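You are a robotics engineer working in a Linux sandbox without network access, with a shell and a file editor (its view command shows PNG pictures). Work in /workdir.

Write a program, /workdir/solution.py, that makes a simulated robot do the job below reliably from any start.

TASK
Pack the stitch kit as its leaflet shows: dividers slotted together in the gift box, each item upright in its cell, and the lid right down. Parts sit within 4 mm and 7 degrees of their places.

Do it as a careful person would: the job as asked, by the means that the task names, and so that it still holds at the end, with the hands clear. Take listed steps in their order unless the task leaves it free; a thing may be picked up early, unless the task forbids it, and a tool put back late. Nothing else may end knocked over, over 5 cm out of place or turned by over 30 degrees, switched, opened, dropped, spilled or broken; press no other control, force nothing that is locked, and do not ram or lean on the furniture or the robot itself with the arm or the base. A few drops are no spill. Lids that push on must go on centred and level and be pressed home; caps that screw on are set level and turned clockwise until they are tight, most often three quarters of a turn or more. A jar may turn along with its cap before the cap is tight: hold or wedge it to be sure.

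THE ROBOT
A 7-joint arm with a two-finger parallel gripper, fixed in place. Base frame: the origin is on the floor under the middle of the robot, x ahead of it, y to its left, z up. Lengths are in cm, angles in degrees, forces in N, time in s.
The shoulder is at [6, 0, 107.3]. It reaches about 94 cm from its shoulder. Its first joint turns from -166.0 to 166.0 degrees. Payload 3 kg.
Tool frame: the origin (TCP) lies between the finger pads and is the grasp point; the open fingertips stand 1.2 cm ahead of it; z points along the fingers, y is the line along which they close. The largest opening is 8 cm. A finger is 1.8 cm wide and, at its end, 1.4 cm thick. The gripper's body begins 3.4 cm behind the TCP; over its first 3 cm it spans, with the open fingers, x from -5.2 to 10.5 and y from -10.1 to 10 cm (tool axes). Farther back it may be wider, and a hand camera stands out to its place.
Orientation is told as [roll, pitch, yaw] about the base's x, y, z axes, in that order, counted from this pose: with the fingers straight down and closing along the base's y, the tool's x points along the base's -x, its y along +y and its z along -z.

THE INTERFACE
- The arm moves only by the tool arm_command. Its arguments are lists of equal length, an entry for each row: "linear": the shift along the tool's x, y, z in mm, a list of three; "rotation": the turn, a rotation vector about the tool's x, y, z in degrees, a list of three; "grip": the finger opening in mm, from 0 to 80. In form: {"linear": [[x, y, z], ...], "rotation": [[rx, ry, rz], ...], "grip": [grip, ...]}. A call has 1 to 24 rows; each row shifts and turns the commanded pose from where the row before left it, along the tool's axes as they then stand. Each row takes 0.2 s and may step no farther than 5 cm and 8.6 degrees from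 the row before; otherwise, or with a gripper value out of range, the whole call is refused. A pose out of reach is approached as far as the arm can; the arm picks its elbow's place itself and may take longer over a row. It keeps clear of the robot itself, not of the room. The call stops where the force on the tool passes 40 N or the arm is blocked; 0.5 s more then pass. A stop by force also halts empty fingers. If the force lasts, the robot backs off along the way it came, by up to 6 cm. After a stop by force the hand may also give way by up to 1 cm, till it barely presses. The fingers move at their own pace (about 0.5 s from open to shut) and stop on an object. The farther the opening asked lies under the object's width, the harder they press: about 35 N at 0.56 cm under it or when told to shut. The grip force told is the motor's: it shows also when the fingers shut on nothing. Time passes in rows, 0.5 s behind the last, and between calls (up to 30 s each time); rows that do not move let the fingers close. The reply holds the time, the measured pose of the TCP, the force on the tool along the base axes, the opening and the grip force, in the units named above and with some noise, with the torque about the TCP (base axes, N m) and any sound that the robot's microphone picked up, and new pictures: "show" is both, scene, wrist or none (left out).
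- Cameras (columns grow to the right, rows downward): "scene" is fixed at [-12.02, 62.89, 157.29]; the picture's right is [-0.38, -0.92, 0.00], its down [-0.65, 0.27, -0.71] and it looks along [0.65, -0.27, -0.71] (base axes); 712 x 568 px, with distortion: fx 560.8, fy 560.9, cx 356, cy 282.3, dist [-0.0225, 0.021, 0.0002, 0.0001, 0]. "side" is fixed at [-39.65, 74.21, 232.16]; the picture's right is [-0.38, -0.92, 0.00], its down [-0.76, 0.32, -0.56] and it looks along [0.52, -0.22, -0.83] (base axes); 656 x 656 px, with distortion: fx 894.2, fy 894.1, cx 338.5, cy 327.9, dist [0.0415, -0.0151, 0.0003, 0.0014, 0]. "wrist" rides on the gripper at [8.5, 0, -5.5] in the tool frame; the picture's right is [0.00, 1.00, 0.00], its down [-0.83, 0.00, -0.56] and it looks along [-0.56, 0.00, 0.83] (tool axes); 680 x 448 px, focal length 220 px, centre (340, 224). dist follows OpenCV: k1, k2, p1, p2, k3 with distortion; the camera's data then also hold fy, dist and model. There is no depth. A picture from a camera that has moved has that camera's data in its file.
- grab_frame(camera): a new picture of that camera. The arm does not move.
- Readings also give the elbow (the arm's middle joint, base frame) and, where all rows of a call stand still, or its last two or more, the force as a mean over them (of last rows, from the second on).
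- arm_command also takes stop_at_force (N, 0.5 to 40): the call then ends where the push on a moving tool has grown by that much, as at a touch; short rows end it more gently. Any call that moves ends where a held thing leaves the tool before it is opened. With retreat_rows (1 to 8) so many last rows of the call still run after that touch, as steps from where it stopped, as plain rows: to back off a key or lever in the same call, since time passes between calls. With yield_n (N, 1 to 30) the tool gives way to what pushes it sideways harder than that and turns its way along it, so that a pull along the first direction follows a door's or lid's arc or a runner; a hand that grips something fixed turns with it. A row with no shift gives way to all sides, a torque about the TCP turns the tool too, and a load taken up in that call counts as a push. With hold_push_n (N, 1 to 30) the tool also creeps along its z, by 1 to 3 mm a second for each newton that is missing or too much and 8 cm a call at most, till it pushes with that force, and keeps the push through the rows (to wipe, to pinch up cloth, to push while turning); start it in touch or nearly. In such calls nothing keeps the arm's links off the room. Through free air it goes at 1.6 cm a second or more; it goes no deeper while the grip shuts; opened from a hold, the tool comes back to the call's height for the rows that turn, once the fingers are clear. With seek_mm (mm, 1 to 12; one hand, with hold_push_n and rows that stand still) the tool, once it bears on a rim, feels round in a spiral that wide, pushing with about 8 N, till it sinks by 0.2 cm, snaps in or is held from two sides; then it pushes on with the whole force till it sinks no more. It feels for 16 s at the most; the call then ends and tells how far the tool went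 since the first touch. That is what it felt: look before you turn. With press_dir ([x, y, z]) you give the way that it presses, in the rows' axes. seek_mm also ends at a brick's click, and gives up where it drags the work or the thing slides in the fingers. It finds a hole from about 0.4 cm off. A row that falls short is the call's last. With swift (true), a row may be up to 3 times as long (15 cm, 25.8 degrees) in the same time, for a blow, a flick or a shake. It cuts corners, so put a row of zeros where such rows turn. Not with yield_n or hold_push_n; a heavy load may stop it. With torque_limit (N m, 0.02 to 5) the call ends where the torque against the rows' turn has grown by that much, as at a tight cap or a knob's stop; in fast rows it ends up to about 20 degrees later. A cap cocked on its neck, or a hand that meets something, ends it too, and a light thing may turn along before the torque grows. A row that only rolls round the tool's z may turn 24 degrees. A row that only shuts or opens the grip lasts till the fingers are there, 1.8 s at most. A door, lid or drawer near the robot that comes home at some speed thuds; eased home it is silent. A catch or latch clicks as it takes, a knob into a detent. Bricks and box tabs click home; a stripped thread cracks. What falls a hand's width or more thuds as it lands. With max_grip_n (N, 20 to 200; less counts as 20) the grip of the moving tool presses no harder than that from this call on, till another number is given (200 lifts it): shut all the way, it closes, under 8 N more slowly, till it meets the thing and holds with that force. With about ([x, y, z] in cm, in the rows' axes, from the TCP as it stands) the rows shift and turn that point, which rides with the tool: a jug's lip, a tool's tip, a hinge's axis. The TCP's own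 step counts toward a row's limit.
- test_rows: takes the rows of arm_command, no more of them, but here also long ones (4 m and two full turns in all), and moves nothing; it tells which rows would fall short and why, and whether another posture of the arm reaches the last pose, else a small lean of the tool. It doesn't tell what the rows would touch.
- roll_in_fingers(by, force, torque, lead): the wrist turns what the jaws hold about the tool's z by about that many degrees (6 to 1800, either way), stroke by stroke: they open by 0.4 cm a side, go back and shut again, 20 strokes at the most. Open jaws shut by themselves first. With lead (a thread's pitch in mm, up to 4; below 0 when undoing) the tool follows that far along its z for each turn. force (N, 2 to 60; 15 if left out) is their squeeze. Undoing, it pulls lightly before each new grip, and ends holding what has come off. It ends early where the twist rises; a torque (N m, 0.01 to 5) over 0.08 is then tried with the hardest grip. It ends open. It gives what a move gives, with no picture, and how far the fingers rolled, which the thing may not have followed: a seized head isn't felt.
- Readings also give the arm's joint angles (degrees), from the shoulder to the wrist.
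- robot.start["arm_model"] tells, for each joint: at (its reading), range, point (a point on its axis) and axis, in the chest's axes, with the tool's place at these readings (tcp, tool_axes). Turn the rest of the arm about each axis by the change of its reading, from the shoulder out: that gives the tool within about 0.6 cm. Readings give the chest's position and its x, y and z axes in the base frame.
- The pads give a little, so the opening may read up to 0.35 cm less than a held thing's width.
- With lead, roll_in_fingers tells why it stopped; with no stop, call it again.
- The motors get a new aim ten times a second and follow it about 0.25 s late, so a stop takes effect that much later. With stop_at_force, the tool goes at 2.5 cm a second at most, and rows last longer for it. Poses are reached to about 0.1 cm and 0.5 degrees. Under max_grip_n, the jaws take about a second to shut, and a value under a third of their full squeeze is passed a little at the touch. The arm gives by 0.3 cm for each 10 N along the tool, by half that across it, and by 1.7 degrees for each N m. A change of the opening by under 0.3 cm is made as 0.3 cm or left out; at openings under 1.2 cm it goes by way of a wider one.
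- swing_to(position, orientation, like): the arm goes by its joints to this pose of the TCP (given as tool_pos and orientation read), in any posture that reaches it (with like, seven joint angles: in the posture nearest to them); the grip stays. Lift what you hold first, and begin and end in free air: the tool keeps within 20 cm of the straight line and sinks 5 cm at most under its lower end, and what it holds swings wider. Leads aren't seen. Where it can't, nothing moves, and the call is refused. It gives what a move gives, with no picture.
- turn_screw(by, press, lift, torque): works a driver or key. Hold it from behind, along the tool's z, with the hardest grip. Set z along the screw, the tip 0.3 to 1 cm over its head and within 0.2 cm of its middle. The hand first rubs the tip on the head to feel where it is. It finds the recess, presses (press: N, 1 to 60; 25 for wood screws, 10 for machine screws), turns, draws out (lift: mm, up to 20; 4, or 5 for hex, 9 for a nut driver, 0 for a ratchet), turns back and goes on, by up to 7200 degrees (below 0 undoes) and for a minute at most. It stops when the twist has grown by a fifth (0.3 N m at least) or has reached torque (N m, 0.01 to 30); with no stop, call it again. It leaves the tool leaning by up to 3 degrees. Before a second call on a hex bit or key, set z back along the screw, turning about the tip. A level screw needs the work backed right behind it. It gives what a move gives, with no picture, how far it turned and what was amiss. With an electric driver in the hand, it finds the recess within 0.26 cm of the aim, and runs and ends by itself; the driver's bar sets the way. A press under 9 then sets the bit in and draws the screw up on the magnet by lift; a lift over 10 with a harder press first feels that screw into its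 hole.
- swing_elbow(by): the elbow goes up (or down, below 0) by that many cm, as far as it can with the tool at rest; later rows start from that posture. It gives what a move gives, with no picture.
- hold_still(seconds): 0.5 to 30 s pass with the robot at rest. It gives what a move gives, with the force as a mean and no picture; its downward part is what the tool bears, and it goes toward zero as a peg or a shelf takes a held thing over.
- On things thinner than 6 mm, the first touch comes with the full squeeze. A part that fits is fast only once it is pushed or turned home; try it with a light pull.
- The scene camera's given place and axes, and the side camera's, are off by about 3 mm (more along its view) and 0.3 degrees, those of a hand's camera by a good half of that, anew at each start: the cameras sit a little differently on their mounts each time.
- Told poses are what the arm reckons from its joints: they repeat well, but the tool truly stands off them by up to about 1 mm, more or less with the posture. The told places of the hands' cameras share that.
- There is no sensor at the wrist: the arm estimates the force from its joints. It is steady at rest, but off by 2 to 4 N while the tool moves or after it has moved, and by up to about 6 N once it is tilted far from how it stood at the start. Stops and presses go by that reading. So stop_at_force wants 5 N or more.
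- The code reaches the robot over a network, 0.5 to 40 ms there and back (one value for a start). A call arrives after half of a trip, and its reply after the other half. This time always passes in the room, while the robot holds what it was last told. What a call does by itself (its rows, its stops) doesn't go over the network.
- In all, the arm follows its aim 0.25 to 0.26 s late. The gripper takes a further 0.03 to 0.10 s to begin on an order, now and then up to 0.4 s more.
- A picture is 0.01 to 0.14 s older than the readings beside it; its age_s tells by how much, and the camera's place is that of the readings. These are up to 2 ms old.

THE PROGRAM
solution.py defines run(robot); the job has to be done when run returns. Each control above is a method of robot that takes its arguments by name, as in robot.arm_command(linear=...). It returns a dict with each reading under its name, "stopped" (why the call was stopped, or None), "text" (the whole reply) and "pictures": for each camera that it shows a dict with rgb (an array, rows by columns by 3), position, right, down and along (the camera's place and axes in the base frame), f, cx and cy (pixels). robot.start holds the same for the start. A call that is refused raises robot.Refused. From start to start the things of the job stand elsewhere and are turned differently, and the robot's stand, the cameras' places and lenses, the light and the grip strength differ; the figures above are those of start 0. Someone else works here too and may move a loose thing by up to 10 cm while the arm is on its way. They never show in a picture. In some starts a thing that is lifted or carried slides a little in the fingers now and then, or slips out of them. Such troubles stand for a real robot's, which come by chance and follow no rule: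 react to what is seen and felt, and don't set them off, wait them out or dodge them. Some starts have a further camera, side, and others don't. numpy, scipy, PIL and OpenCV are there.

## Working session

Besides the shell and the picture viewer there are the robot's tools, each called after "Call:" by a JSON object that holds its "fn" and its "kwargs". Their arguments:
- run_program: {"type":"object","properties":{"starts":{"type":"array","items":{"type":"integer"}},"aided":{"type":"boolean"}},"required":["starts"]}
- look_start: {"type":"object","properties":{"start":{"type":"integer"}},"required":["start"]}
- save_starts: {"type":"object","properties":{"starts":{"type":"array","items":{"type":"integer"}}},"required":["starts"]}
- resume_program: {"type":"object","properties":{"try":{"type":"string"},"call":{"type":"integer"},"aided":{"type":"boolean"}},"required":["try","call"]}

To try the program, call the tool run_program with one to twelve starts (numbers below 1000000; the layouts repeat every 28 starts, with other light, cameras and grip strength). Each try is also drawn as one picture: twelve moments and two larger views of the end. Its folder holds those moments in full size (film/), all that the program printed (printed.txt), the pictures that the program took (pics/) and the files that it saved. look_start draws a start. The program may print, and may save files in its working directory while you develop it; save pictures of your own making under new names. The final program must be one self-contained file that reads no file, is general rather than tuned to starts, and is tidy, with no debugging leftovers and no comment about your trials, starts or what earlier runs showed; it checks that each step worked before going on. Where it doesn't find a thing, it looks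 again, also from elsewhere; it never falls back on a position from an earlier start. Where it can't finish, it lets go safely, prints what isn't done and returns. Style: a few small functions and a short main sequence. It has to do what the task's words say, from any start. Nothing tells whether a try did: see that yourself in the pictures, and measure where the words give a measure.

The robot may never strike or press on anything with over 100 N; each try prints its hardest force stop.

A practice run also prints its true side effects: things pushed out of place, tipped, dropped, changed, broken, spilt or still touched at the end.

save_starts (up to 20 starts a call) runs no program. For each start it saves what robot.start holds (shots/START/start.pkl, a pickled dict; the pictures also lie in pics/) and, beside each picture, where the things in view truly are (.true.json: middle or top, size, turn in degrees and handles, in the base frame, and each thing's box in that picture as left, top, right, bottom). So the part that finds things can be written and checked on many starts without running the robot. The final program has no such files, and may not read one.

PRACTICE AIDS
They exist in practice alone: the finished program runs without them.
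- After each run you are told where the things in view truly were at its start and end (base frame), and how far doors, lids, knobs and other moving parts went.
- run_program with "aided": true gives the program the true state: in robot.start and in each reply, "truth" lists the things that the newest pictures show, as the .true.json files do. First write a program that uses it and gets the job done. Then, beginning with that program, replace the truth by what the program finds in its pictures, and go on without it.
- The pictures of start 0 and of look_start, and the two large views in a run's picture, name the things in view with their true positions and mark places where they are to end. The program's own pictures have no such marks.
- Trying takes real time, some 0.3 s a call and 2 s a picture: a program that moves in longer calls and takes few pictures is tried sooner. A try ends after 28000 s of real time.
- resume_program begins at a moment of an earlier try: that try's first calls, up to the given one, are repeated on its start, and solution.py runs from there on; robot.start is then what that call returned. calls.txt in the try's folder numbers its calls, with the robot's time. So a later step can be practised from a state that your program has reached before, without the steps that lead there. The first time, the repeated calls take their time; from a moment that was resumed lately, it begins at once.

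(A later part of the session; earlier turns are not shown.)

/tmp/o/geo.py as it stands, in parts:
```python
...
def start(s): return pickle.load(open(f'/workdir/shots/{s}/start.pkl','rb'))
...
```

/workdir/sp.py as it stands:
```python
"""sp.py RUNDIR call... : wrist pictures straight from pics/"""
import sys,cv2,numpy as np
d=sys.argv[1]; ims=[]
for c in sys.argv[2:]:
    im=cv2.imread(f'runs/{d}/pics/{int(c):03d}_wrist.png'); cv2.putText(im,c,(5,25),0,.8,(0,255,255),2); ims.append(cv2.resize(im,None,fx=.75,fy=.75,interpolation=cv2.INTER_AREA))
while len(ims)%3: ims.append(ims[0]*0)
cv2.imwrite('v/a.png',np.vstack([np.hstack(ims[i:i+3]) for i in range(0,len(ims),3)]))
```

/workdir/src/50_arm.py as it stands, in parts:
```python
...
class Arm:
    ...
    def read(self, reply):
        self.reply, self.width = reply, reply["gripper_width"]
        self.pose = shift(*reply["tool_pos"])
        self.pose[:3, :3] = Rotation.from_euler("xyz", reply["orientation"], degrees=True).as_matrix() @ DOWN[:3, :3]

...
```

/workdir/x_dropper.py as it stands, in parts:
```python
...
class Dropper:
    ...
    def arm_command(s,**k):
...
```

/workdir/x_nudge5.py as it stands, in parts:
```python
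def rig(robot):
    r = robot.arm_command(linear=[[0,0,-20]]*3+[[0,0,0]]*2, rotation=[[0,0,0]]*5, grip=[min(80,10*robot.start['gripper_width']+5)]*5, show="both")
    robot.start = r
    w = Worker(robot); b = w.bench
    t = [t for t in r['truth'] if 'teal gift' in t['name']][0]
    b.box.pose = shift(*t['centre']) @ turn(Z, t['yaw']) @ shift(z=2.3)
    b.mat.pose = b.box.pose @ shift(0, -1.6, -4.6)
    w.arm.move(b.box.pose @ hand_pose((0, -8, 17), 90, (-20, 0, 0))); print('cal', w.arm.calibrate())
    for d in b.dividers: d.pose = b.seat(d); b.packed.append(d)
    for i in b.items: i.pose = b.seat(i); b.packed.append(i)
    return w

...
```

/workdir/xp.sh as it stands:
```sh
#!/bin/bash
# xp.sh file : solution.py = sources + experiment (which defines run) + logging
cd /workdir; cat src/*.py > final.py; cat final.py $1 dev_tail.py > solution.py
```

```bash
cd /workdir && for f in $(ls runs/052_start156/pics/*wrist.json | head -36); do echo -n "$(basename $f _wrist.json):$(cut -c14-36 $f | sed 's/].*//') "; done; echo; ls runs/052_start156/pics/*wrist.png | wc -l; head -40 runs/052_start156/calls.txt | awk '{printf "%s:%s ", $1,$2}'; python3 sp.py 052_start156 $(ls runs/052_start156/pics/*wrist.png | sed 's/.*\///; s/_wrist.png//' | sed -n 9,17p)
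```

```text
000:[-4.16, 38.73, 124.22 004:[38.93, 31.65, 104.8 005:[20.89, 62.99, 102.72 007:[18.0, 51.72, 102.7 008:[35.12, 48.36, 102.71 009:[46.71, 36.72, 102.76 011:[48.57, 23.63, 102.75 012:[62.52, 21.12, 102.74 013:[33.61, 38.64, 89.35 020:[41.33, 45.57, 93.15 024:[43.16, 47.99, 86.21 031:[49.68, 42.92, 90.91 033:[43.43, 36.49, 90.93 034:[48.83, 41.84, 89.64 043:[49.76, 42.81, 90.43 044:[42.62, 35.6, 90.51 045:[47.7, 40.68, 89.05 047:[20.64, 57.66, 102.1 049:[17.86, 46.32, 102.19 050:[34.95, 43.07, 102.17 051:[46.5, 31.48, 102.07 052:[48.33, 18.5, 102.16 054:[62.37, 15.95, 102.14 055:[48.88, 42.06, 90.4 057:[42.56, 35.63, 90.42 058:[47.62, 40.7, 89.03 059:[20.63, 57.69, 102.13 061:[17.8, 46.35, 102.15 062:[34.92, 43.09, 102.1 063:[46.43, 31.49, 102.13 064:[48.31, 18.46, 102.15 065:[62.35, 15.98, 102.09 067:[48.94, 42.06, 90.41 069:[42.59, 35.66, 90.46 070:[47.67, 40.63, 89.08 071:[20.61, 57.67, 102.17 
68
1:0.1 2:5.5 3:7.3 4:10.8 5:12.9 6:15.1 7:17.4 8:19.4 9:21.7 10:55.8 11:57.6 12:61.0 13:62.3 14:63.4 15:65.8 16:70.2 17:72.2 18:73.9 19:76.2 20:77.5 21:78.8 22:79.9 23:81.0 24:84.8 25:87.7 26:93.1 27:97.0 28:99.6 29:100.7 30:104.4 31:106.3 32:108.3 33:111.2 34:117.0 35:126.5 36:128.6 37:130.8 38:133.1 39:135.1 40:137.4 
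```

View /workdir/v/a.png

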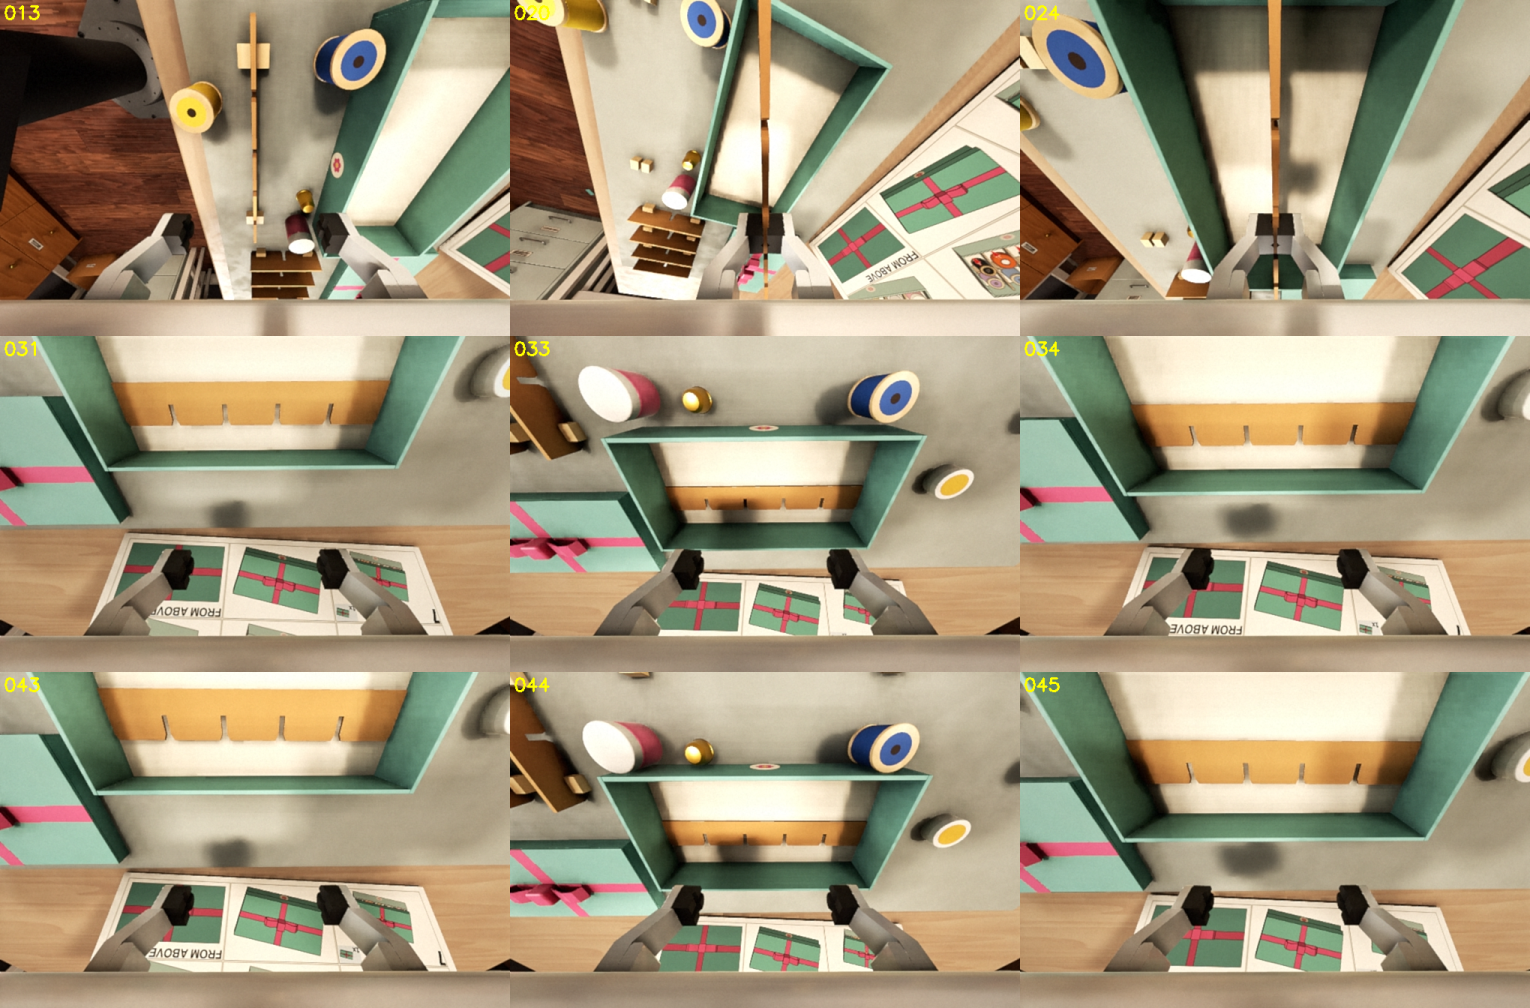

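```bash
cd /workdir && cat > x_p.py <<'EOF'


def run(robot):
    def rep(s, r):
        T = {t['name']: (t['centre'], t.get('yaw')) for t in r.get('truth') or [] if 'long' in t['name'] or 'gift box' in t['name']}
        print(s, *(r[k] for k in ('tool_pos','orientation','gripper_width','finger_force','ft_force')), (r['stopped'] or '')[:30], T)
    rep('start', robot.start)
    def go(s, g, n=3, z=0):
        rep(s, robot.arm_command(linear=[[0,0,z]]*n, rotation=[[0,0,0]]*n, grip=[g]*n, show="wrist"))
    w = robot.start['gripper_width']*10
    go('open', w+10); go('up1', w+10, 1, -7.5); go('up2', w+10, 3, -7.5); go('wait', w+10)
EOF
./xp.sh x_p.py
```

```text
(no output)
```

Call:
{"fn": "resume_program", "kwargs": {"try": "052_start156", "call": 21, "aided": true}}

```text
start 156: the program ran to its end; ended at 83 s after 4 calls; force stops 0; side effects: none; picture: runs/053_start156/film.png
truly, at the start (base frame, cm): teal gift box middle [49.2, 42.1, 77.2], turned -45.0 degrees; long divider middle [39.6, 32.5, 76.4], turned -45.0 degrees; short divider middle [55.2, 23.3, 76.4], turned 45.0 degrees; short divider middle [58.8, 19.6, 76.4], turned 45.0 degrees; short divider middle [62.5, 16.0, 76.4], turned 45.0 degrees; short divider middle [66.2, 12.3, 76.4], turned 45.0 degrees; red thread spool middle [15.8, 50.1, 76.8], turned -98.0 degrees; yellow thread spool middle [32.8, 33.7, 76.8], turned -35.0 degrees; green thread spool middle [26.5, 55.2, 76.8], turned -22.0 degrees; blue thread spool middle [37.8, 42.5, 76.8], turned -117.0 degrees; purple thread spool middle [25.5, 42.7, 76.8], turned -147.0 degrees; black thread spool middle [19.7, 68.4, 76.8], turned -58.0 degrees; pink bead pot middle [50.6, 29.3, 76.7], turned -107.0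 degrees; brass thimble middle [47.5, 32.9, 76.0], turned 52.0 degrees; orange tape measure middle [9.9, 58.1, 75.7], turned 54.0 degrees; silver pin tin middle [13.9, 63.2, 75.7], turned -108.0 degrees
truly, at the end (base frame, cm): teal gift box middle [49.2, 42.0, 77.2], turned -45.0 degrees; long divider middle [50.4, 43.2, 75.4], turned -45.0 degrees; short divider middle [55.2, 23.3, 76.4], turned 45.0 degrees; short divider middle [58.8, 19.6, 76.4], turned 45.0 degrees; short divider middle [62.5, 16.0, 76.4], turned 45.0 degrees; short divider middle [66.2, 12.3, 76.4], turned 45.0 degrees; red thread spool middle [15.8, 50.1, 76.8], turned -98.0 degrees; yellow thread spool middle [32.8, 33.7, 76.8], turned -35.0 degrees; green thread spool middle [26.5, 55.2, 76.8], turned -22.0 degrees; blue thread spool middle [37.8, 42.5, 76.8], turned -117.0 degrees; purple thread spool middle [25.5, 42.7, 76.8], turned -147.0 degrees; black thread spool middle [19.7, 68.4, 76.8], turned -58.0 degrees; pink bead pot middle [50.6, 29.3, 76.7], turned -107.0 degrees; brass thimble middle [47.5, 32.9, 76.0], turned 52.0 degrees; orange tape measure middle [9.9, 58.1, 75.7], turned 54.0 degrees; silver pin tin middle [13.9, 63.2, 75.7], turned -108.0 degrees
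start [49.22, 42.0, 78.26] [-0.1, 0.0, -45.2] 0.23 32.0 [0.4, -0.7, 1.6]  {'teal gift box': ([49.2, 42.0, 77.2], -45.0), 'long divider': ([49.2, 42.0, 76.8], -45.0)}
open [49.23, 42.0, 78.07] [-0.1, 0.0, -45.2] 1.22 0.0 [1.2, -0.6, -1.8]  {'teal gift box': ([49.2, 42.0, 77.2], -45.0), 'long divider': ([49.4, 42.1, 76.8], -45.0)}
up1 [49.23, 42.01, 78.79] [-0.1, 0.0, -45.2] 1.22 0.1 [1.5, -0.3, -2.7]  {'teal gift box': ([49.2, 42.0, 77.2], -45.0), 'long divider': ([49.4, 42.1, 76.8], -45.0)}
up2 [49.2, 42.03, 81.02] [-0.1, 0.0, -45.2] 1.22 0.0 [-0.2, 0.0, -3.2]  {'teal gift box': ([49.2, 42.0, 77.2], -45.0), 'long divider': ([50.4, 43.2, 75.4], -45.0)}
wait [49.2, 42.03, 81.0] [-0.1, 0.0, -45.2] 1.22 0.0 [-0.2, 0.2, -3.1]  {'teal gift box': ([49.2, 42.0, 77.2], -45.0), 'long divider': ([50.4, 43.2, 75.4], -45.0)}
```

```bash
cd /workdir && python3 - <<'EOF'
s=open('x_p.py').read()
s=s.replace("go('open', w+10); go('up1', w+10, 1, -7.5); go('up2', w+10, 3, -7.5); go('wait', w+10)",
"go('open', w+10); go('loose', 5.5); go('up1', 5.5, 1, -7.5); go('up2', 5.5, 3, -7.5); go('wait', 12)\n    for g in (5.5, 6.5, 4.5):\n        go('down', 12, 4, 7.6); go('shut', 0); go('press', 0, 1, 1.5); go('open', w+10); go('loose', g); go('up', g, 4, -8); go('wait', 12)")
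open('x_p.py','w').write(s)
EOF
./xp.sh x_p.py
```

```text
(no output)
```

Call:
{"fn": "resume_program", "kwargs": {"try": "052_start156", "call": 21, "aided": true}}

```text
start 156: the program ran to its end; ended at 111 s after 26 calls; force stops 0; side effects: none; picture: runs/054_start156/film.png
truly, at the start (base frame, cm): teal gift box middle [49.2, 42.1, 77.2], turned -45.0 degrees; long divider middle [39.6, 32.5, 76.4], turned -45.0 degrees; short divider middle [55.2, 23.3, 76.4], turned 45.0 degrees; short divider middle [58.8, 19.6, 76.4], turned 45.0 degrees; short divider middle [62.5, 16.0, 76.4], turned 45.0 degrees; short divider middle [66.2, 12.3, 76.4], turned 45.0 degrees; red thread spool middle [15.8, 50.1, 76.8], turned -98.0 degrees; yellow thread spool middle [32.8, 33.7, 76.8], turned -35.0 degrees; green thread spool middle [26.5, 55.2, 76.8], turned -22.0 degrees; blue thread spool middle [37.8, 42.5, 76.8], turned -117.0 degrees; purple thread spool middle [25.5, 42.7, 76.8], turned -147.0 degrees; black thread spool middle [19.7, 68.4, 76.8], turned -58.0 degrees; pink bead pot middle [50.6, 29.3, 76.7], turned -107.0 degrees; brass thimble middle [47.5, 32.9, 76.0], turned 52.0 degrees; orange tape measure middle [9.9, 58.1, 75.7], turned 54.0 degrees; silver pin tin middle [13.9, 63.2, 75.7], turned -108.0 degrees
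truly, at the end (base frame, cm): teal gift box middle [49.2, 42.0, 77.2], turned -45.0 degrees; long divider middle [49.2, 41.9, 76.8], turned -45.0 degrees; short divider middle [55.2, 23.3, 76.4], turned 45.0 degrees; short divider middle [58.8, 19.6, 76.4], turned 45.0 degrees; short divider middle [62.5, 16.0, 76.4], turned 45.0 degrees; short divider middle [66.2, 12.3, 76.4], turned 45.0 degrees; red thread spool middle [15.8, 50.1, 76.8], turned -98.0 degrees; yellow thread spool middle [32.8, 33.7, 76.8], turned -35.0 degrees; green thread spool middle [26.5, 55.2, 76.8], turned -22.0 degrees; blue thread spool middle [37.8, 42.5, 76.8], turned -117.0 degrees; purple thread spool middle [25.5, 42.7, 76.8], turned -147.0 degrees; pink bead pot middle [50.6, 29.3, 76.7], turned -107.0 degrees; brass thimble middle [47.5, 32.9, 76.0], turned 52.0 degrees; orange tape measure middle [9.9, 58.1, 75.7], turned 54.0 degrees; silver pin tin middle [13.9, 63.2, 75.7], turned -108.0 degrees; gift box lid middle [72.8, 28.3, 76.7], turned -45.0 degrees
 [-0.1, 0.0, -45.3] 0.23 31.6 [-0.1, -1.2, 2.5]  {'teal gift box': ([49.2, 42.0, 77.2], -45.0), 'long divider': ([49.2, 41.9, 76.8], -45.0), 'gift box lid': ([72.8, 28.3, 76.7], -45.0)}
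open [49.18, 41.97, 77.84] [-0.1, 0.0, -45.3] 1.22 0.0 [0.2, -0.9, -1.0]  {'teal gift box': ([49.2, 42.0, 77.2], -45.0), 'long divider': ([49.2, 41.9, 76.8], -45.0), 'gift box lid': ([72.8, 28.3, 76.7], -45.0)}
loose [49.18, 41.97, 77.84] [-0.1, 0.0, -45.3] 0.68 0.0 [0.1, -1.0, -1.1]  {'teal gift box': ([49.2, 42.0, 77.2], -45.0), 'long divider': ([49.2, 41.9, 76.8], -45.0), 'gift box lid': ([72.8, 28.3, 76.7], -45.0)}
up [49.14, 41.98, 81.09] [-0.1, 0.0, -45.3] 0.68 0.0 [1.8, -0.3, -0.5]  {'teal gift box': ([49.2, 42.0, 77.2], -45.0), 'long divider': ([49.2, 41.9, 76.8], -45.0), 'gift box lid': ([72.8, 28.3, 76.7], -45.0)}
wait [49.14, 41.98, 81.09] [-0.1, 0.0, -45.3] 1.18 0.1 [1.7, -0.3, -0.4]  {'teal gift box': ([49.2, 42.0, 77.2], -45.0), 'long divider': ([49.2, 41.9, 76.8], -45.0), 'gift box lid': ([72.8, 28.3, 76.7], -45.0)}
down [49.14, 42.0, 78.05] [-0.1, 0.0, -45.3] 1.18 0.0 [0.5, -1.1, 0.6]  {'teal gift box': ([49.2, 42.0, 77.2], -45.0), 'long divider': ([49.2, 41.9, 76.8], -45.0), 'gift box lid': ([72.8, 28.3, 76.7], -45.0)}
shut [49.14, 42.0, 78.06] [-0.1, 0.0, -45.3] 0.23 32.2 [0.5, -1.1, 0.5]  {'teal gift box': ([49.2, 42.0, 77.2], -45.0), 'long divider': ([49.2, 41.9, 76.8], -45.0), 'gift box lid': ([72.8, 28.3, 76.7], -45.0)}
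press [49.15, 42.01, 78.06] [-0.1, 0.0, -45.3] 0.23 32.0 [-0.7, -2.0, 5.6]  {'teal gift box': ([49.2, 42.0, 77.2], -45.0), 'long divider': ([49.2, 41.9, 76.8], -45.0), 'gift box lid': ([72.8, 28.3, 76.7], -45.0)}
open [49.15, 42.0, 78.06] [-0.1, 0.0, -45.3] 1.22 0.1 [0.6, -0.9, 0.5]  {'teal gift box': ([49.2, 42.0, 77.2], -45.0), 'long divider': ([49.2, 41.9, 76.8], -45.0), 'gift box lid': ([72.8, 28.3, 76.7], -45.0)}
loose [49.14, 42.0, 78.06] [-0.1, 0.0, -45.3] 0.46 0.0 [0.6, -0.9, 0.4]  {'teal gift box': ([49.2, 42.0, 77.2], -45.0), 'long divider': ([49.2, 41.9, 76.8], -45.0), 'gift box lid': ([72.8, 28.3, 76.7], -45.0)}
up [49.21, 42.04, 81.04] [-0.1, 0.0, -45.3] 0.46 0.0 [0.0, -1.5, -0.9]  {'teal gift box': ([49.2, 42.0, 77.2], -45.0), 'long divider': ([49.2, 41.9, 76.8], -45.0), 'gift box lid': ([72.8, 28.3, 76.7], -45.0)}
wait [49.21, 42.04, 81.04] [-0.1, 0.0, -45.3] 1.18 0.1 [0.0, -1.3, -0.7]  {'teal gift box': ([49.2, 42.0, 77.2], -45.0), 'long divider': ([49.2, 41.9, 76.8], -45.0), 'gift box lid': ([72.8, 28.3, 76.7], -45.0)}
```

```bash
cd /workdir && head -6 runs/054_start156/printed.txt | sed "s/'gift box lid.*//; s/'teal gift box'//" | cut -c1-170; python3 - <<'EOF'
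s=open('x_p.py').read()
s=s[:s.index("    go('open', w+10); go('loose', 5.5)")]+"    go('open', w+3.2); go('up', w+3.2, 4, -7.5); go('wait', 12)\n"
s=s.replace("'gift box' in","'teal gift' in")
open('x_p.py','w').write(s)
EOF
./xp.sh x_p.py
```

```text
start [49.22, 42.0, 78.26] [-0.1, 0.0, -45.2] 0.23 32.0 [0.4, -0.7, 1.6]  {: ([49.2, 42.0, 77.2], -45.0), 'long divider': ([49.2, 42.0, 76.8], -45.0), 
open [49.23, 42.0, 78.07] [-0.1, 0.0, -45.2] 1.22 0.0 [1.2, -0.6, -1.8]  {: ([49.2, 42.0, 77.2], -45.0), 'long divider': ([49.4, 42.1, 76.8], -45.0), 
loose [49.23, 42.01, 78.08] [-0.1, 0.0, -45.2] 0.65 0.1 [1.2, -0.6, -1.7]  {: ([49.2, 42.0, 77.2], -45.0), 'long divider': ([49.2, 41.9, 76.8], -45.0), 
up1 [49.22, 41.99, 78.78] [-0.1, 0.0, -45.2] 0.65 0.0 [0.6, 0.4, -1.4]  {: ([49.2, 42.0, 77.2], -45.0), 'long divider': ([49.2, 41.9, 76.8], -45.0), 
up2 [49.21, 42.04, 81.07] [-0.1, 0.0, -45.2] 0.65 0.0 [2.0, -0.7, -0.2]  {: ([49.2, 42.0, 77.2], -45.0), 'long divider': ([49.2, 41.9, 76.8], -45.0), 
wait [49.21, 42.04, 81.07] [-0.1, 0.0, -45.2] 1.25 0.0 [2.0, -0.6, 0.0]  {: ([49.2, 42.0, 77.2], -45.0), 'long divider': ([49.2, 41.9, 76.8], -45.0), 
```

Call:
{"fn": "resume_program", "kwargs": {"try": "052_start156", "call": 21, "aided": true}}

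```text
start 156: the program ran to its end; ended at 82 s after 3 calls; force stops 0; side effects: none; picture: runs/055_start156/film.png
truly, at the start (base frame, cm): teal gift box middle [49.2, 42.1, 77.2], turned -45.0 degrees; long divider middle [39.6, 32.5, 76.4], turned -45.0 degrees; short divider middle [55.2, 23.3, 76.4], turned 45.0 degrees; short divider middle [58.8, 19.6, 76.4], turned 45.0 degrees; short divider middle [62.5, 16.0, 76.4], turned 45.0 degrees; short divider middle [66.2, 12.3, 76.4], turned 45.0 degrees; red thread spool middle [15.8, 50.1, 76.8], turned -98.0 degrees; yellow thread spool middle [32.8, 33.7, 76.8], turned -35.0 degrees; green thread spool middle [26.5, 55.2, 76.8], turned -22.0 degrees; blue thread spool middle [37.8, 42.5, 76.8], turned -117.0 degrees; purple thread spool middle [25.5, 42.7, 76.8], turned -147.0 degrees; black thread spool middle [19.7, 68.4, 76.8], turned -58.0 degrees; pink bead pot middle [50.6, 29.3, 76.7], turned -107.0 degrees; brass thimble middle [47.5, 32.9, 76.0], turned 52.0 degrees; orange tape measure middle [9.9, 58.1, 75.7], turned 54.0 degrees; silver pin tin middle [13.9, 63.2, 75.7], turned -108.0 degrees
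truly, at the end (base frame, cm): teal gift box middle [49.2, 42.0, 77.2], turned -45.0 degrees; long divider middle [49.2, 41.9, 76.8], turned -45.0 degrees; short divider middle [55.2, 23.3, 76.4], turned 45.0 degrees; short divider middle [58.8, 19.6, 76.4], turned 45.0 degrees; short divider middle [62.5, 16.0, 76.4], turned 45.0 degrees; short divider middle [66.2, 12.3, 76.4], turned 45.0 degrees; red thread spool middle [15.8, 50.1, 76.8], turned -98.0 degrees; yellow thread spool middle [32.8, 33.7, 76.8], turned -35.0 degrees; green thread spool middle [26.5, 55.2, 76.8], turned -22.0 degrees; blue thread spool middle [37.8, 42.5, 76.8], turned -117.0 degrees; purple thread spool middle [25.5, 42.7, 76.8], turned -147.0 degrees; pink bead pot middle [50.6, 29.3, 76.7], turned -107.0 degrees; brass thimble middle [47.5, 32.9, 76.0], turned 52.0 degrees; orange tape measure middle [9.9, 58.1, 75.7], turned 54.0 degrees; silver pin tin middle [13.9, 63.2, 75.7], turned -108.0 degrees; gift box lid middle [72.8, 28.3, 76.7], turned -45.0 degrees
start [49.22, 42.0, 78.26] [-0.1, 0.0, -45.2] 0.23 32.0 [0.4, -0.7, 1.6]  {'teal gift box': ([49.2, 42.0, 77.2], -45.0), 'long divider': ([49.2, 42.0, 76.8], -45.0)}
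open [49.23, 42.0, 78.07] [-0.1, 0.0, -45.2] 0.65 0.0 [1.0, -0.4, -1.8]  {'teal gift box': ([49.2, 42.0, 77.2], -45.0), 'long divider': ([49.2, 41.9, 76.8], -45.0)}
up [49.18, 42.0, 81.07] [-0.1, 0.0, -45.2] 0.65 0.1 [0.1, 0.2, -3.0]  {'teal gift box': ([49.2, 42.0, 77.2], -45.0), 'long divider': ([49.2, 41.9, 76.8], -45.0)}
wait [49.18, 41.99, 81.09] [-0.1, 0.0, -45.2] 1.25 0.0 [0.2, 0.5, -2.9]  {'teal gift box': ([49.2, 42.0, 77.2], -45.0), 'long divider': ([49.2, 41.9, 76.8], -45.0)}
```

```bash
cd /workdir && ls && cat mk.sh && wc -l src/*.py && cat src/70_job.py
```

```text
arm0.py
cov.py
dev_tail.py
devlog.py
e1.py
e2.py
e3.py
e4.py
edit.py
exp1.py
exp2.py
fin.py
final.py
geo.py
held.py
ksim.py
l1.py
l2.py
l3.py
lidviews.pkl
m1.pkl
m1.py
m2.pkl
m2.py
m3.py
m4.py
m44.txt
m5.py
m50.txt
meas.py
mk.sh
mont.py
moves.py
nud.py
off.py
old
pics
runs
sh.py
shots
solution.py
sp.py
src
start0
summ.py
t1.py
t10.py
t11.py
t12.py
t13.py
t14.py
t15.py
t16.py
t17.py
t18.py
t19.py
t2.py
t20.py
t21.py
t22.py
t23.py
t24.py
t25.py
t26.py
t27.py
t28.py
t29.py
t3.py
t30.py
t31.py
t32.py
t33.py
t34.py
t35.py
t36.py
t37.py
t38.py
t38a.out
t38b.out
t39.py
t4.py
t40.py
t41.py
t42.py
t43.py
t44.py
t45.py
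t45a.out
t45b.out
t46.py
t47.py
t48.py
t49.py
t5.py
t50.py
t51.py
t52.py
t53.py
t54.py
t55.py
t56.py
t57.py
t58.py
t59.py
t6.py
t60.py
t61.py
t62.py
t63.py
t7.py
t8.out
t8.py
t8m.py
t9.py
tb.py
v
vis0.py
wt.py
wt2.py
x1.py
x_collect.py
x_div.py
x_drop.py
x_dropper.py
x_far.py
x_flat.py
x_lid.py
x_lid2.py
x_nudge.py
x_nudge2.py
x_nudge3.py
x_nudge4.py
x_nudge5.py
x_p.py
x_tip.py
x_wedge.py
xp.sh
#!/bin/bash
cd /workdir; cat src/*.py > final.py; if [ "$1" = final ]; then sed -e '/^ *note(.*)$/d' final.py > solution.py; else cat final.py dev_tail.py > solution.py; fi
  102 src/10_geom.py
  289 src/20_parts.py
  243 src/30_view.py
  185 src/40_bench.py
  145 src/50_arm.py
  298 src/60_moves.py
  449 src/70_job.py
 1711 total


# ---------------------------------------------------------------- the steps of the job

SLANTS = (0, -8, 8, -16, 16)
END_FOR_END = yaws(180, 360)
PUSHING = hand_pose((0, -0.9, TIP - Mat.thickness), 90)    # the fingertips on the table, right by the mat's edge


def look_round(worker):
    """Find the box in the room's cameras, then everything on the bench in the wrist camera."""
    arm, bench = worker.arm, worker.bench
    room_views = ([View(arm.robot.grab_frame(camera="scene")["pictures"]["scene"])] for _ in range(2))
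    own_views = ([arm.look(turn(Z, yaw) @ hand_pose((50, 0, 118), 0))] for yaw in (45, 0, -45, 90))
    if not any(bench.spot_box(views, 80 * Z, 100, [0]) for views in itertools.chain(room_views, own_views)):
        raise Unfinished("the box cannot be found")
    for x in (0, -12, 12):
        arm.move(bench.box.pose @ hand_pose((x, -8, 17), 90, (-20, 0, 0)))
        if arm.calibrate():
            break
    views = worker.survey_views()
    if not bench.spot_box(views, spot(bench.box.pose), 12.5, (-3, 0, 3)):
        raise Unfinished("the box cannot be found")
    beside_box = apply(bench.box.pose, corners((-22, -19, -16, 16), span(-12, 10, 2), [-Box.height]))
    arm.gains = grey_gains(np.concatenate([view.colours_at(beside_box) for view in views]))
    for view in views:
        view.balance(arm.gains)
    bench.spot_furniture(views)
    note("box", pv(bench.box.pose), "mat", pv(inv(bench.box.pose) @ bench.mat.pose), bench.mat.half, "leaflet", pv(inv(bench.box.pose) @ bench.leaflet.pose), arm.gains)
    bench.survey(views, bench.dividers)
    bench.stands = [Stand(divider) for divider in bench.dividers if divider.pose is not None]
    bench.survey(views, bench.parts)


def inspect(worker, part, slack):
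    """Look down at a part's seat and measure the part there; returns its pose in the seat's frame, or None."""
    bench, views = worker.bench, []
    for y in (3 * isinstance(part, Divider), -6):
        views.append(worker.look_down(spot(bench.box.pose @ shift(*spot(part.seat) + y * Y)), 14))
        bench.follow(views, bench.box)
        score, pose = refit(bench.apart(views, part), part, bench.seat(part), slack)
        if score > SURE:
            break
    else:
        score, pose = best([(score, pose), bench.find(views, part)], 1.15)
    note("inspect", part.name, score, pv(inv(bench.seat(part)) @ pose))
    if score < FOUND:
        part.pose = None
        return None
    bench.update(part, pose)
    return inv(bench.seat(part)) @ part.pose


def seats_within_reach(worker, part, hold):
    """The seat of a divider or the lid, either way round, if the hand can bring it there."""
    seats = worker.bench.seat(part) @ END_FOR_END
    rooms = worker.room(seats @ hold.grip, hold.width + 1, part)
    return seats[(rooms > 0) & in_reach(seats @ turn(Z, 22 * isinstance(part, Divider)) @ hold.grip)]


def hand_at_seat(worker, offset):
    """The hand pose that holds the divider or lid at an offset from its seat, the way round that needs less turning."""
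    seats = seats_within_reach(worker, worker.load, worker.hold)
    if not len(seats):
        raise Unfinished("the box is out of reach")
    yaw = yaw_and_lean(worker.arm.aim)[0]
    return min(seats @ offset @ worker.hold.grip, key=lambda hand: abs(yaw_and_lean(hand)[0] - yaw))


def first_hold(worker, part, options, margin, *but):
    """Of some grips and widths, the first that leaves the hand a margin, at whichever end of the part leaves more."""
    for grip, width in options:
        grips = END_FOR_END @ grip
        rooms = worker.room(part.pose @ grips, width + PLAY, *but)
        if rooms.max() > margin and len(seats_within_reach(worker, part, Hold(grip, width))):
            return Hold(grips[rooms.argmax()], width)
    return None


def divider_plan(worker, divider):
    """The long divider is held in the middle, a short one beside its slot; failing that, it is pinched as it lies."""
    def alone(grip, width):
        """Whether nothing else comes between the fingers."""
        jaws = corners((-0.9, 0, 0.9), span(-0.5, 0.5, 0.05) * (width + PLAY), (0, 0.7))
        return worker.bench.clearance(apply(divider.pose @ grip, jaws), divider).min() > 0

    offsets = (0, 2.6, -2.6) if divider.half_length > 6 else (2.6, -2.6)
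    options = [(grip_at((offset, 0, 1.3), slant), divider.thickness) for slant in SLANTS for offset in offsets]
    options = [option for option in options if tilt_of(divider.pose) < 45 and alone(*option)]
    if hold := first_hold(worker, divider, options, 0.1, divider):
        return hold
    level = levelling(divider.pose)
    _, width, height = np.ptp(apply(inv(level), divider.hulls()[0]), axis=0) + (0, 0.1, 0)
    tips = -height / 2 if height < 2 else height / 2 - 1.6
    grips = np.array([level @ end @ grip_at((offset, 0, tips + TIP + abs(slant) / 70), slant)
                      for slant in (0, -12, 12, -24, 24) for offset in (0, 1, -1, 2, -2, 3, -3, 4, -4)
                      for end in END_FOR_END])
    grips = grips[[alone(grip, width) for grip in grips]]
    index = worker.first_free(shift(z=0.3) @ divider.pose @ grips, width + PLAY, 0.1, divider)
    note("pinch", index, width)
    return None if index is None else Hold(grips[index], width)


def set_aside(worker):
    """Put the held divider down by the mat's edge; returns the frame of that edge, or None.

    Held by its edges, it comes to slope down from the mat, top inward. Held by its faces, it is stood on the mat,
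    or left to topple if it is upside down.
    """
    bench, divider = worker.bench, worker.load
    rest = inv(levelling(worker.taken_from))
    rest = END_FOR_END[int(rest[1, 2] < 0)] @ rest
    if worker.arm.width > 1:
        rest = shift(0, -0.6, -apply(rest, divider.hulls()[0])[:, 2].min()) @ rest
    else:
        rest = shift(0, 1.5, 1.5) @ turn(X, -15 * (rest[2, 2] < 0)) @ rest
    edges = np.array([side @ shift(x) for side, half in bench.mat.sides()[::2]
                      for x in sorted(span(divider.half_length - half, half - divider.half_length, 2), key=abs)])
    body = corners(span(-divider.half_length, divider.half_length, 1), span(-4, 2, 2), [1])
    edges = edges[bench.clearance(apply(edges, body), divider, bench.mat).min(1) > 1.3]
    edges = edges[worker.room(edges @ PUSHING, 6, bench.mat) > 0.3]
    if worker.put_down(edges @ rest):
        return edges[norm(spot(edges - divider.pose), axis=1).argmin()]
    return None


def stand_up(worker, divider, edge):
    """If a divider slopes down from the mat's edge, push its foot in till it stands against that edge."""
    arm, bench = worker.arm, worker.bench
    divider.pose = edge @ shift(0, -0.6, -0.1) @ turn(X, -66)
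    if not bench.follow([worker.look_down(spot(divider.pose), 14)], divider):
        return
    slope = inv(edge) @ divider.pose
    note("slope", pv(slope), tilt_of(slope))
    if slope[1, 2] < 0.5 or slope[2, 2] < 0.25:
        return
    edge = edge @ shift(slope[0, 3])
    start = edge @ shift(y=slope[1, 3] - 1.7) @ PUSHING
    arm.move(*worker.route(shift(z=1.5) @ start), grip=6, rest=2)
    raised = shift(z=arm.touch(start, 6, [-0.2], 0.1) + 0.15)
    arm.trim(raised @ start)
    arm.move(raised @ edge @ shift(y=-0.1) @ PUSHING, step=0.2, stop_at_force=7)
    note("pushed", raised[2, 3], pv(inv(edge) @ arm.pose), arm.reply["ft_force"])
    arm.move(raised @ start, shift(z=4) @ start, step=0.5)
    divider.pose = edge @ shift(0, -0.15, 1.5 - Mat.thickness)


def slot_in(worker):
    """Lower the held divider askew between the walls, square it, and push it down; returns whether it got there."""
    def hand(height, yaw=0):
        return hand_at_seat(worker, shift(z=height) @ turn(Z, yaw))

    def long_stands(view):
        """Measure the long divider under a short one; if it has fallen over, it has to be packed again."""
        if crossing and bench.follow([view], long) and tilt_of(long.pose) > 20:
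            bench.packed.remove(long)
        return not crossing or long in bench.packed

    arm, bench, divider, long = worker.arm, worker.bench, worker.load, worker.bench.dividers[0]
    crossing = divider is not long
    entered, stages = (3.8, (3.2, 2.5, 1.8, 1.1, -0.2)) if crossing else (2.6, (1.3, 0.5, -0.2))
    if not worker.bring(lambda: worker.raised(hand(0, 22))) or arm.touch(hand(entered, 22), 8, (1.6, 0)) > 0.25:
        return False
    view = worker.look_with_load(hand(entered), hand(entered - 0.25))
    if not (worker.box_unmoved(view, 1) and long_stands(view)):
        return False
    aside = crossing * np.clip(local(long.pose, spot(bench.seat(divider)))[1], -0.25, 0.25)
    goal = shift(*-aside * long.pose[:3, 1]) @ hand(0)
    left = arm.touch(goal, 8, stages)
    if 0.25 < left < 3:
        left = arm.touch(goal, 18, [-0.2])
    note("slot", left, aside, pv(inv(goal) @ arm.pose))
    if len(bench.packed) == 1 and not ((view := worker.look_with_load()) and long_stands(view)):
        return False
    return left < 0.4


def back_out(worker):
    """Draw the held divider up out of the box; returns whether it came free. If the box comes too, it is set back."""
    arm, bench, low = worker.arm, worker.bench, worker.arm.aim
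    if bench.in_box(spot(low)) and worker.headroom(low) < -1:
        view = worker.look_with_load(shift(z=2) @ low)
        note("back out", view and bench.confirm([view], bench.box)[0])
        if view and bench.confirm([view], bench.box)[0] < FOUND:
            arm.touch(low, 28, (0, -1.5))
            worker.let_go(1.0)
    arm.move(shift(z=4) @ low, step=1)
    return worker.holding()


def place_divider(worker, divider):
    """Take a divider and slot it in; one that is held badly or does not go in is set aside for a new grip."""
    arm, bench = worker.arm, worker.bench
    if not worker.take(divider, divider_plan):
        return
    if worker.hold.width == divider.thickness and (bench.packed or divider is bench.dividers[0]) and slot_in(worker):
        worker.let_go(1.0)
    elif worker.holding() and back_out(worker):
        by_edges, edge = arm.width > 1, set_aside(worker)
        if by_edges and edge is not None:
            stand_up(worker, divider, edge)


def divider_seated(worker, divider):
    """Whether a divider is seen to stand right down and square in its place."""
    error = inspect(worker, divider, (0.2, 0.2, 0.1, 1, 0.5, 2.5))
    return error is not None and norm(spot(error)) < 0.35 and tilt_of(error) < 5 and abs(error[1, 0]) < 0.07


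def release_pose(worker, item, grip):
    """The lowest hand pose over an item's seat at which the fingers can open.

    None unless the item is held by just its top, as the fingers cannot follow it into its cell.
    """
    if apply(grip, FINGER)[:, 2].min() < item.half_height - 1.25 or grip[2, 2] > -0.95:
        return None
    turns = np.array([turn(Z, yaw - heading(grip[:3, 1])) for yaw in (180, 90, 270, 0)])
    hands = worker.bench.seat(item) @ placed(np.outer(span(0.1, 3, 0.1), Z), turns) @ grip
    index = worker.first_free(hands, item.thickness + 0.8, 0.25, item)
    return None if index is None else hands[index]


def standing_tilt(item, grip):
    """How nearly upright an item that is held so can be set down before the hand meets the ground or lies too flat."""
    points, radii = hand_points(item.thickness + 1.5)
    away = turn(Z, heading(grip[:3, 2]) + 180)
    for tilt in (0, 6, 12, 18, 24):
        pose = item.resting(-tilt) @ inv(away)
        if min(apply(pose @ grip, points)[:, 2] - radii) > 0.35 and (pose @ grip)[2, 2] < -0.44:
            return tilt, pose
    return None, None


def item_grips(worker, item):
    """Pairs of cost and grip: by the top, or else so that the item can be stood on the mat, or at least moved."""
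    tilt, small = tilt_of(item.pose), item.radius < 1
    for slant in SLANTS[:1 if small else None] if tilt < 4 else ():
        grip = grip_at((0, 0, item.half_height + TIP - (0.95 if small else 0.7)), slant)
        if release_pose(worker, item, grip) is not None:
            yield abs(slant) / 4, grip
    for slant, rise, back in itertools.product(range(-132, 133, 6), (0, 0.5, 1), (0, 0.5, 1)):
        grip = grip_at((0, 0, rise * (item.half_height - 0.4)), slant) @ shift(z=-back)
        if abs(abs(slant) - tilt) < 60:
            left = standing_tilt(item, grip)[0]
            yield 10 + (60 + abs(abs(slant) - 90) if left is None else left + abs(slant) / 6) + 3 * (rise + back), grip


def item_plan(worker, item):
    """The grip of least cost that leaves room for the fingers, turned about the item's axis as suits best."""
    spins = yaws(180 if tilt_of(item.pose) > 45 else 15, 360)
    options = sorted(item_grips(worker, item), key=lambda option: option[0])
    least, spin, hold = np.inf, np.eye(4), None
    for reach, (cost, grip) in itertools.product((EASY_REACH, FULL_REACH), options):
        cost += 100 * (reach - EASY_REACH)
        if cost < least:
            hands = item.pose @ spins @ grip
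            rooms = worker.room(hands, item.thickness + PLAY, item, reach=reach)
            index = np.argmax(np.minimum(rooms, 0.6) - 0.05 * hands[:, :2, 0] @ unit(spot(item.pose) - SHOULDER)[:2])
            cost += 40 * max(0.25 - rooms[index], 0)
            if rooms[index] > 0 and cost < least:
                least, spin, hold = cost, spins[index], Hold(grip, item.thickness)
    note("plan", item.name, least)
    item.pose = item.pose @ spin
    return hold


def park(worker):
    """Stand the held item on a free spot of the mat; if the grip does not allow that, lay it there."""
    bench, item = worker.bench, worker.load
    tilt, pose = standing_tilt(item, worker.hold.grip)
    if tilt is None:
        pose = item.resting(item.lying) @ turn(Z, 180 - heading(worker.hold.grip[:3, 2] * (-1, -1, 1)))
    points = bench.grid(2, -6)
    free = np.minimum(bench.clearance(points + 1.5 * Z, item, bench.mat), 8) * ~bench.in_box(points)
    points = points[np.argsort(np.abs(norm(points - SHOULDER, axis=1) - 66) / 10 - free)[:20:2]]
    hand_yaw = yaw_and_lean(pose @ worker.hold.grip)[0]
    ahead = heading(SHOULDER - points[0]) if tilt is None else heading(points[0] - SHOULDER) - hand_yaw
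    turns = np.array([turn(Z, ahead + yaw) for yaw in (0, 30, -30, 60, -60, 90, -90, 130, 170)])
    if worker.put_down(placed(points, turns @ pose)):
        rest = item.resting(item.lying if tilt is None else 0)
        bench.update(item, shift(*bench.ground(spot(item.pose)[None])[0]) @ turn(Z, heading(item.pose[:3, 2])) @ rest)


def drop_in(worker):
    """Lower the held item into its cell as far as the fingers go, and let it down; returns whether it did."""
    arm, item = worker.arm, worker.load

    def hand():
        pose = release_pose(worker, item, worker.hold.grip)
        return worker.raised(arm.aim) if pose is None else pose

    if release_pose(worker, item, worker.hold.grip) is None or not worker.bring(lambda: worker.raised(hand())):
        return False
    arm.trim(worker.raised(hand()))
    short = arm.touch(hand())
    note("drop", item.name, short, pv(inv(worker.bench.seat(item)) @ worker.carried().pose))
    if short < 0.4 and release_pose(worker, item, worker.hold.grip) is not None:
        worker.let_go(0.5)
        return True
    arm.move(worker.raised(arm.aim), step=1)
    return False


def place_item(worker, item):
    """Take an item to its cell; one that is not held upright by its top is parked for a new grip."""
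    if worker.take(item, item_plan) and not drop_in(worker) and worker.holding():
        park(worker)


def hooking_hand(worker, item, way):
    """A hand whose shut fingertips slope over the rear edge of an item's top; None if the walls leave no room."""
    offsets = corners((0, 0.45, -0.45, 0.7, -0.7), (0, 0.9, -0.9, 1.2, -1.2), [TIP])
    offsets = offsets[np.argsort(np.abs(offsets[:, :2] / (0.9, 1.4)).max(1), kind="stable")]
    hands = turn(Z, heading(worker.bench.box.pose[:3, 1])) @ placed(offsets, END_FOR_END @ DOWN)
    for veer in (0, 20, -20, 40, -40):
        ahead = turn(Z, veer)[:3, :3] @ unit(way)
        edge = shift(*item.crest(way) - item.radius * ahead) @ turn(np.cross(ahead, Z), 12)
        index = worker.first_free(edge @ hands, 0, 0.05, item)
        if index is not None:
            note("hook", item.name, veer, index)
            return edge @ hands[index]
    return None


def nudge(worker, item, stretch):
    """Slide an item to its seat. Flat fingertips slip, so their stroke is stretched; a tall item is hooked instead."""
    way = spot(worker.bench.seat(item) - item.pose) * (1, 1, 0)
    hand = hooking_hand(worker, item, way) if item.half_height > 1.5 else None
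    if hand is None:
        way = stretch * way
        hand = worker.pressing_hand(item, item.crest(way) - 0.5 * way, way)[1]
    worker.slide(hand, way)


def item_seated(worker, item):
    """Whether an item is seen to stand in its cell; one that is off its seat is nudged there."""
    for stretch in (1, 1.4, 1.7, 2, 2, 0):
        error = inspect(worker, item, UPRIGHT)
        if error is None or norm(spot(error)) > 1.8 or tilt_of(error) > 7:
            return False
        if norm(spot(error)) < 0.27:
            return True
        if stretch:
            nudge(worker, item, stretch)
    print(f"The {item.name} stands in its cell, but {10 * norm(spot(error)):.1f} mm off its place.")
    return True


def lid_plan(worker, lid):
    """Take the lid by its knot; if it lies too far off for that, lean the hand and take in the near wall too."""
    by_knot = [(grip_at((0, 0, 1.4 + slant / 70), slant), lid.thickness) for slant in (0, 8, 16)]
    by_wall = [(shift(x, -2.66, 1.15) @ turn(X, 15) @ end @ grip_at((0, 0, 0), slant), 7.55)
               for slant in range(0, 33, 8) for x in (0, 0.6, -0.6) for end in END_FOR_END]
    return first_hold(worker, lid, by_knot + by_wall, 0.03)


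def press_on(worker, side):
    """Hook a corner of the held lid over the box, draw it snug, level the lid and press it.

    side (1 or -1) picks the corner. Returns whether the lid went down.
    """
    def hand(inward, height, tipped=0):
        lower_edge = shift(side * inward, side * inward, height - Lid.height) @ turn((6, -3, 0), side * tipped)
        return hand_at_seat(worker, lower_edge @ shift(z=Lid.height))

    arm = worker.arm
    arm.move(hand(-0.5, 4, 1), rest=2)
    if arm.touch(hand(-0.5, 2, 1), 10, (1, 0)) > 0.25:
        return False
    arm.move(hand(0.2, 2, 1), hand(0.3, 0.9), step=0.2, stop_at_force=10)
    left = arm.touch(hand(0.2, 0), 10, [-0.5])
    note("lid", left, pv(inv(hand(0.2, 0)) @ arm.pose))
    return left < 0.6 and arm.touch(hand(0.2, 0), 22, [-1.5]) < 0.6


def place_lid(worker, lid):
    """Take the lid and press it on. Past it the box shows only at a slant, so that is measured from above first."""
    arm, bench, box = worker.arm, worker.bench, worker.bench.box
    bench.follow([worker.look_down(spot(box.pose), 14)], box)
    from_above = box.pose
    if not worker.take(lid, lid_plan):
        return
    for side in (1, -1):
        if not worker.bring(lambda: shift(*-15 * box.pose[:3, 1]) @ hand_at_seat(worker, shift(z=4))):
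            return
        if side == 1 and norm(spot(box.pose - from_above)) < 1:
            bench.update(box, from_above)
        if press_on(worker, side):
            worker.let_go(1.2)
            return
        arm.move(shift(z=2.5) @ arm.aim, step=1)
    worker.put_down()


def lid_seated(worker, lid):
    """Whether the lid is seen to lie level and right down on the box."""
    bench = worker.bench
    view = worker.look_down(spot(bench.box.pose @ shift(y=-8)), 16)
    score, lid.pose = best(fit([view], lid, start, ASKEW / 2, (12, 9)) for start in (lid.pose, bench.seat(lid)))
    error = inv(bench.seat(lid)) @ lid.pose
    note("lid on", score, pv(error))
    return score > FOUND and norm(spot(error)) < 1 and error[2, 3] < 0.3 and tilt_of(error) < 1.5


def next_part(bench, parts):
    """The topmost that lies loose in the box; else the first in the order, and of like ones the nearest."""
    loose = [part for part in parts if part.pose is not None and bench.in_box(spot(part.pose), 1)]
    if loose:
        return max(loose, key=lambda part: part.pose[2, 3])
    return min((part for part in parts if part.name == parts[0].name),
               key=lambda part: 0 if part.pose is None else norm(spot(part.pose - bench.box.pose)))


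def pack(worker, parts, place, seated):
    """Place some parts, till each has been seen in its seat."""
    bench, tries = worker.bench, []
    while left := [part for part in parts if part not in bench.packed]:
        part = next_part(bench, left)
        tries.append(part)
        if tries.count(part) > 14:
            raise Unfinished(f"the {part.name} does not go in")
        if part.pose is None:
            worker.look_for(part)
        elif norm(spot(part.pose - bench.seat(part))[:2]) < 1.8 and seated(worker, part):
            bench.packed.append(part)
        elif part.pose is not None:
            place(worker, part)


def give_up(worker, trouble):
    """Set down what is held, and tell what is not done."""
    if worker.holding():
        worker.put_down()
    left = [part.name for part in worker.bench.parts if part not in worker.bench.packed]
    print(f"Not finished: {trouble}. Not packed: {', '.join(left)}.")


def run(robot):
    worker = Worker(robot)
    bench = worker.bench
    try:
        look_round(worker)
        pack(worker, bench.dividers, place_divider, divider_seated)
        pack(worker, bench.items, place_item, item_seated)
        pack(worker, [bench.lid], place_lid, lid_seated)
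        print("The kit is packed.")
    except (Unfinished, robot.Refused) as trouble:
        give_up(worker, trouble)
    worker.arm.move(shift(z=8) @ worker.arm.aim, grip=8)
```

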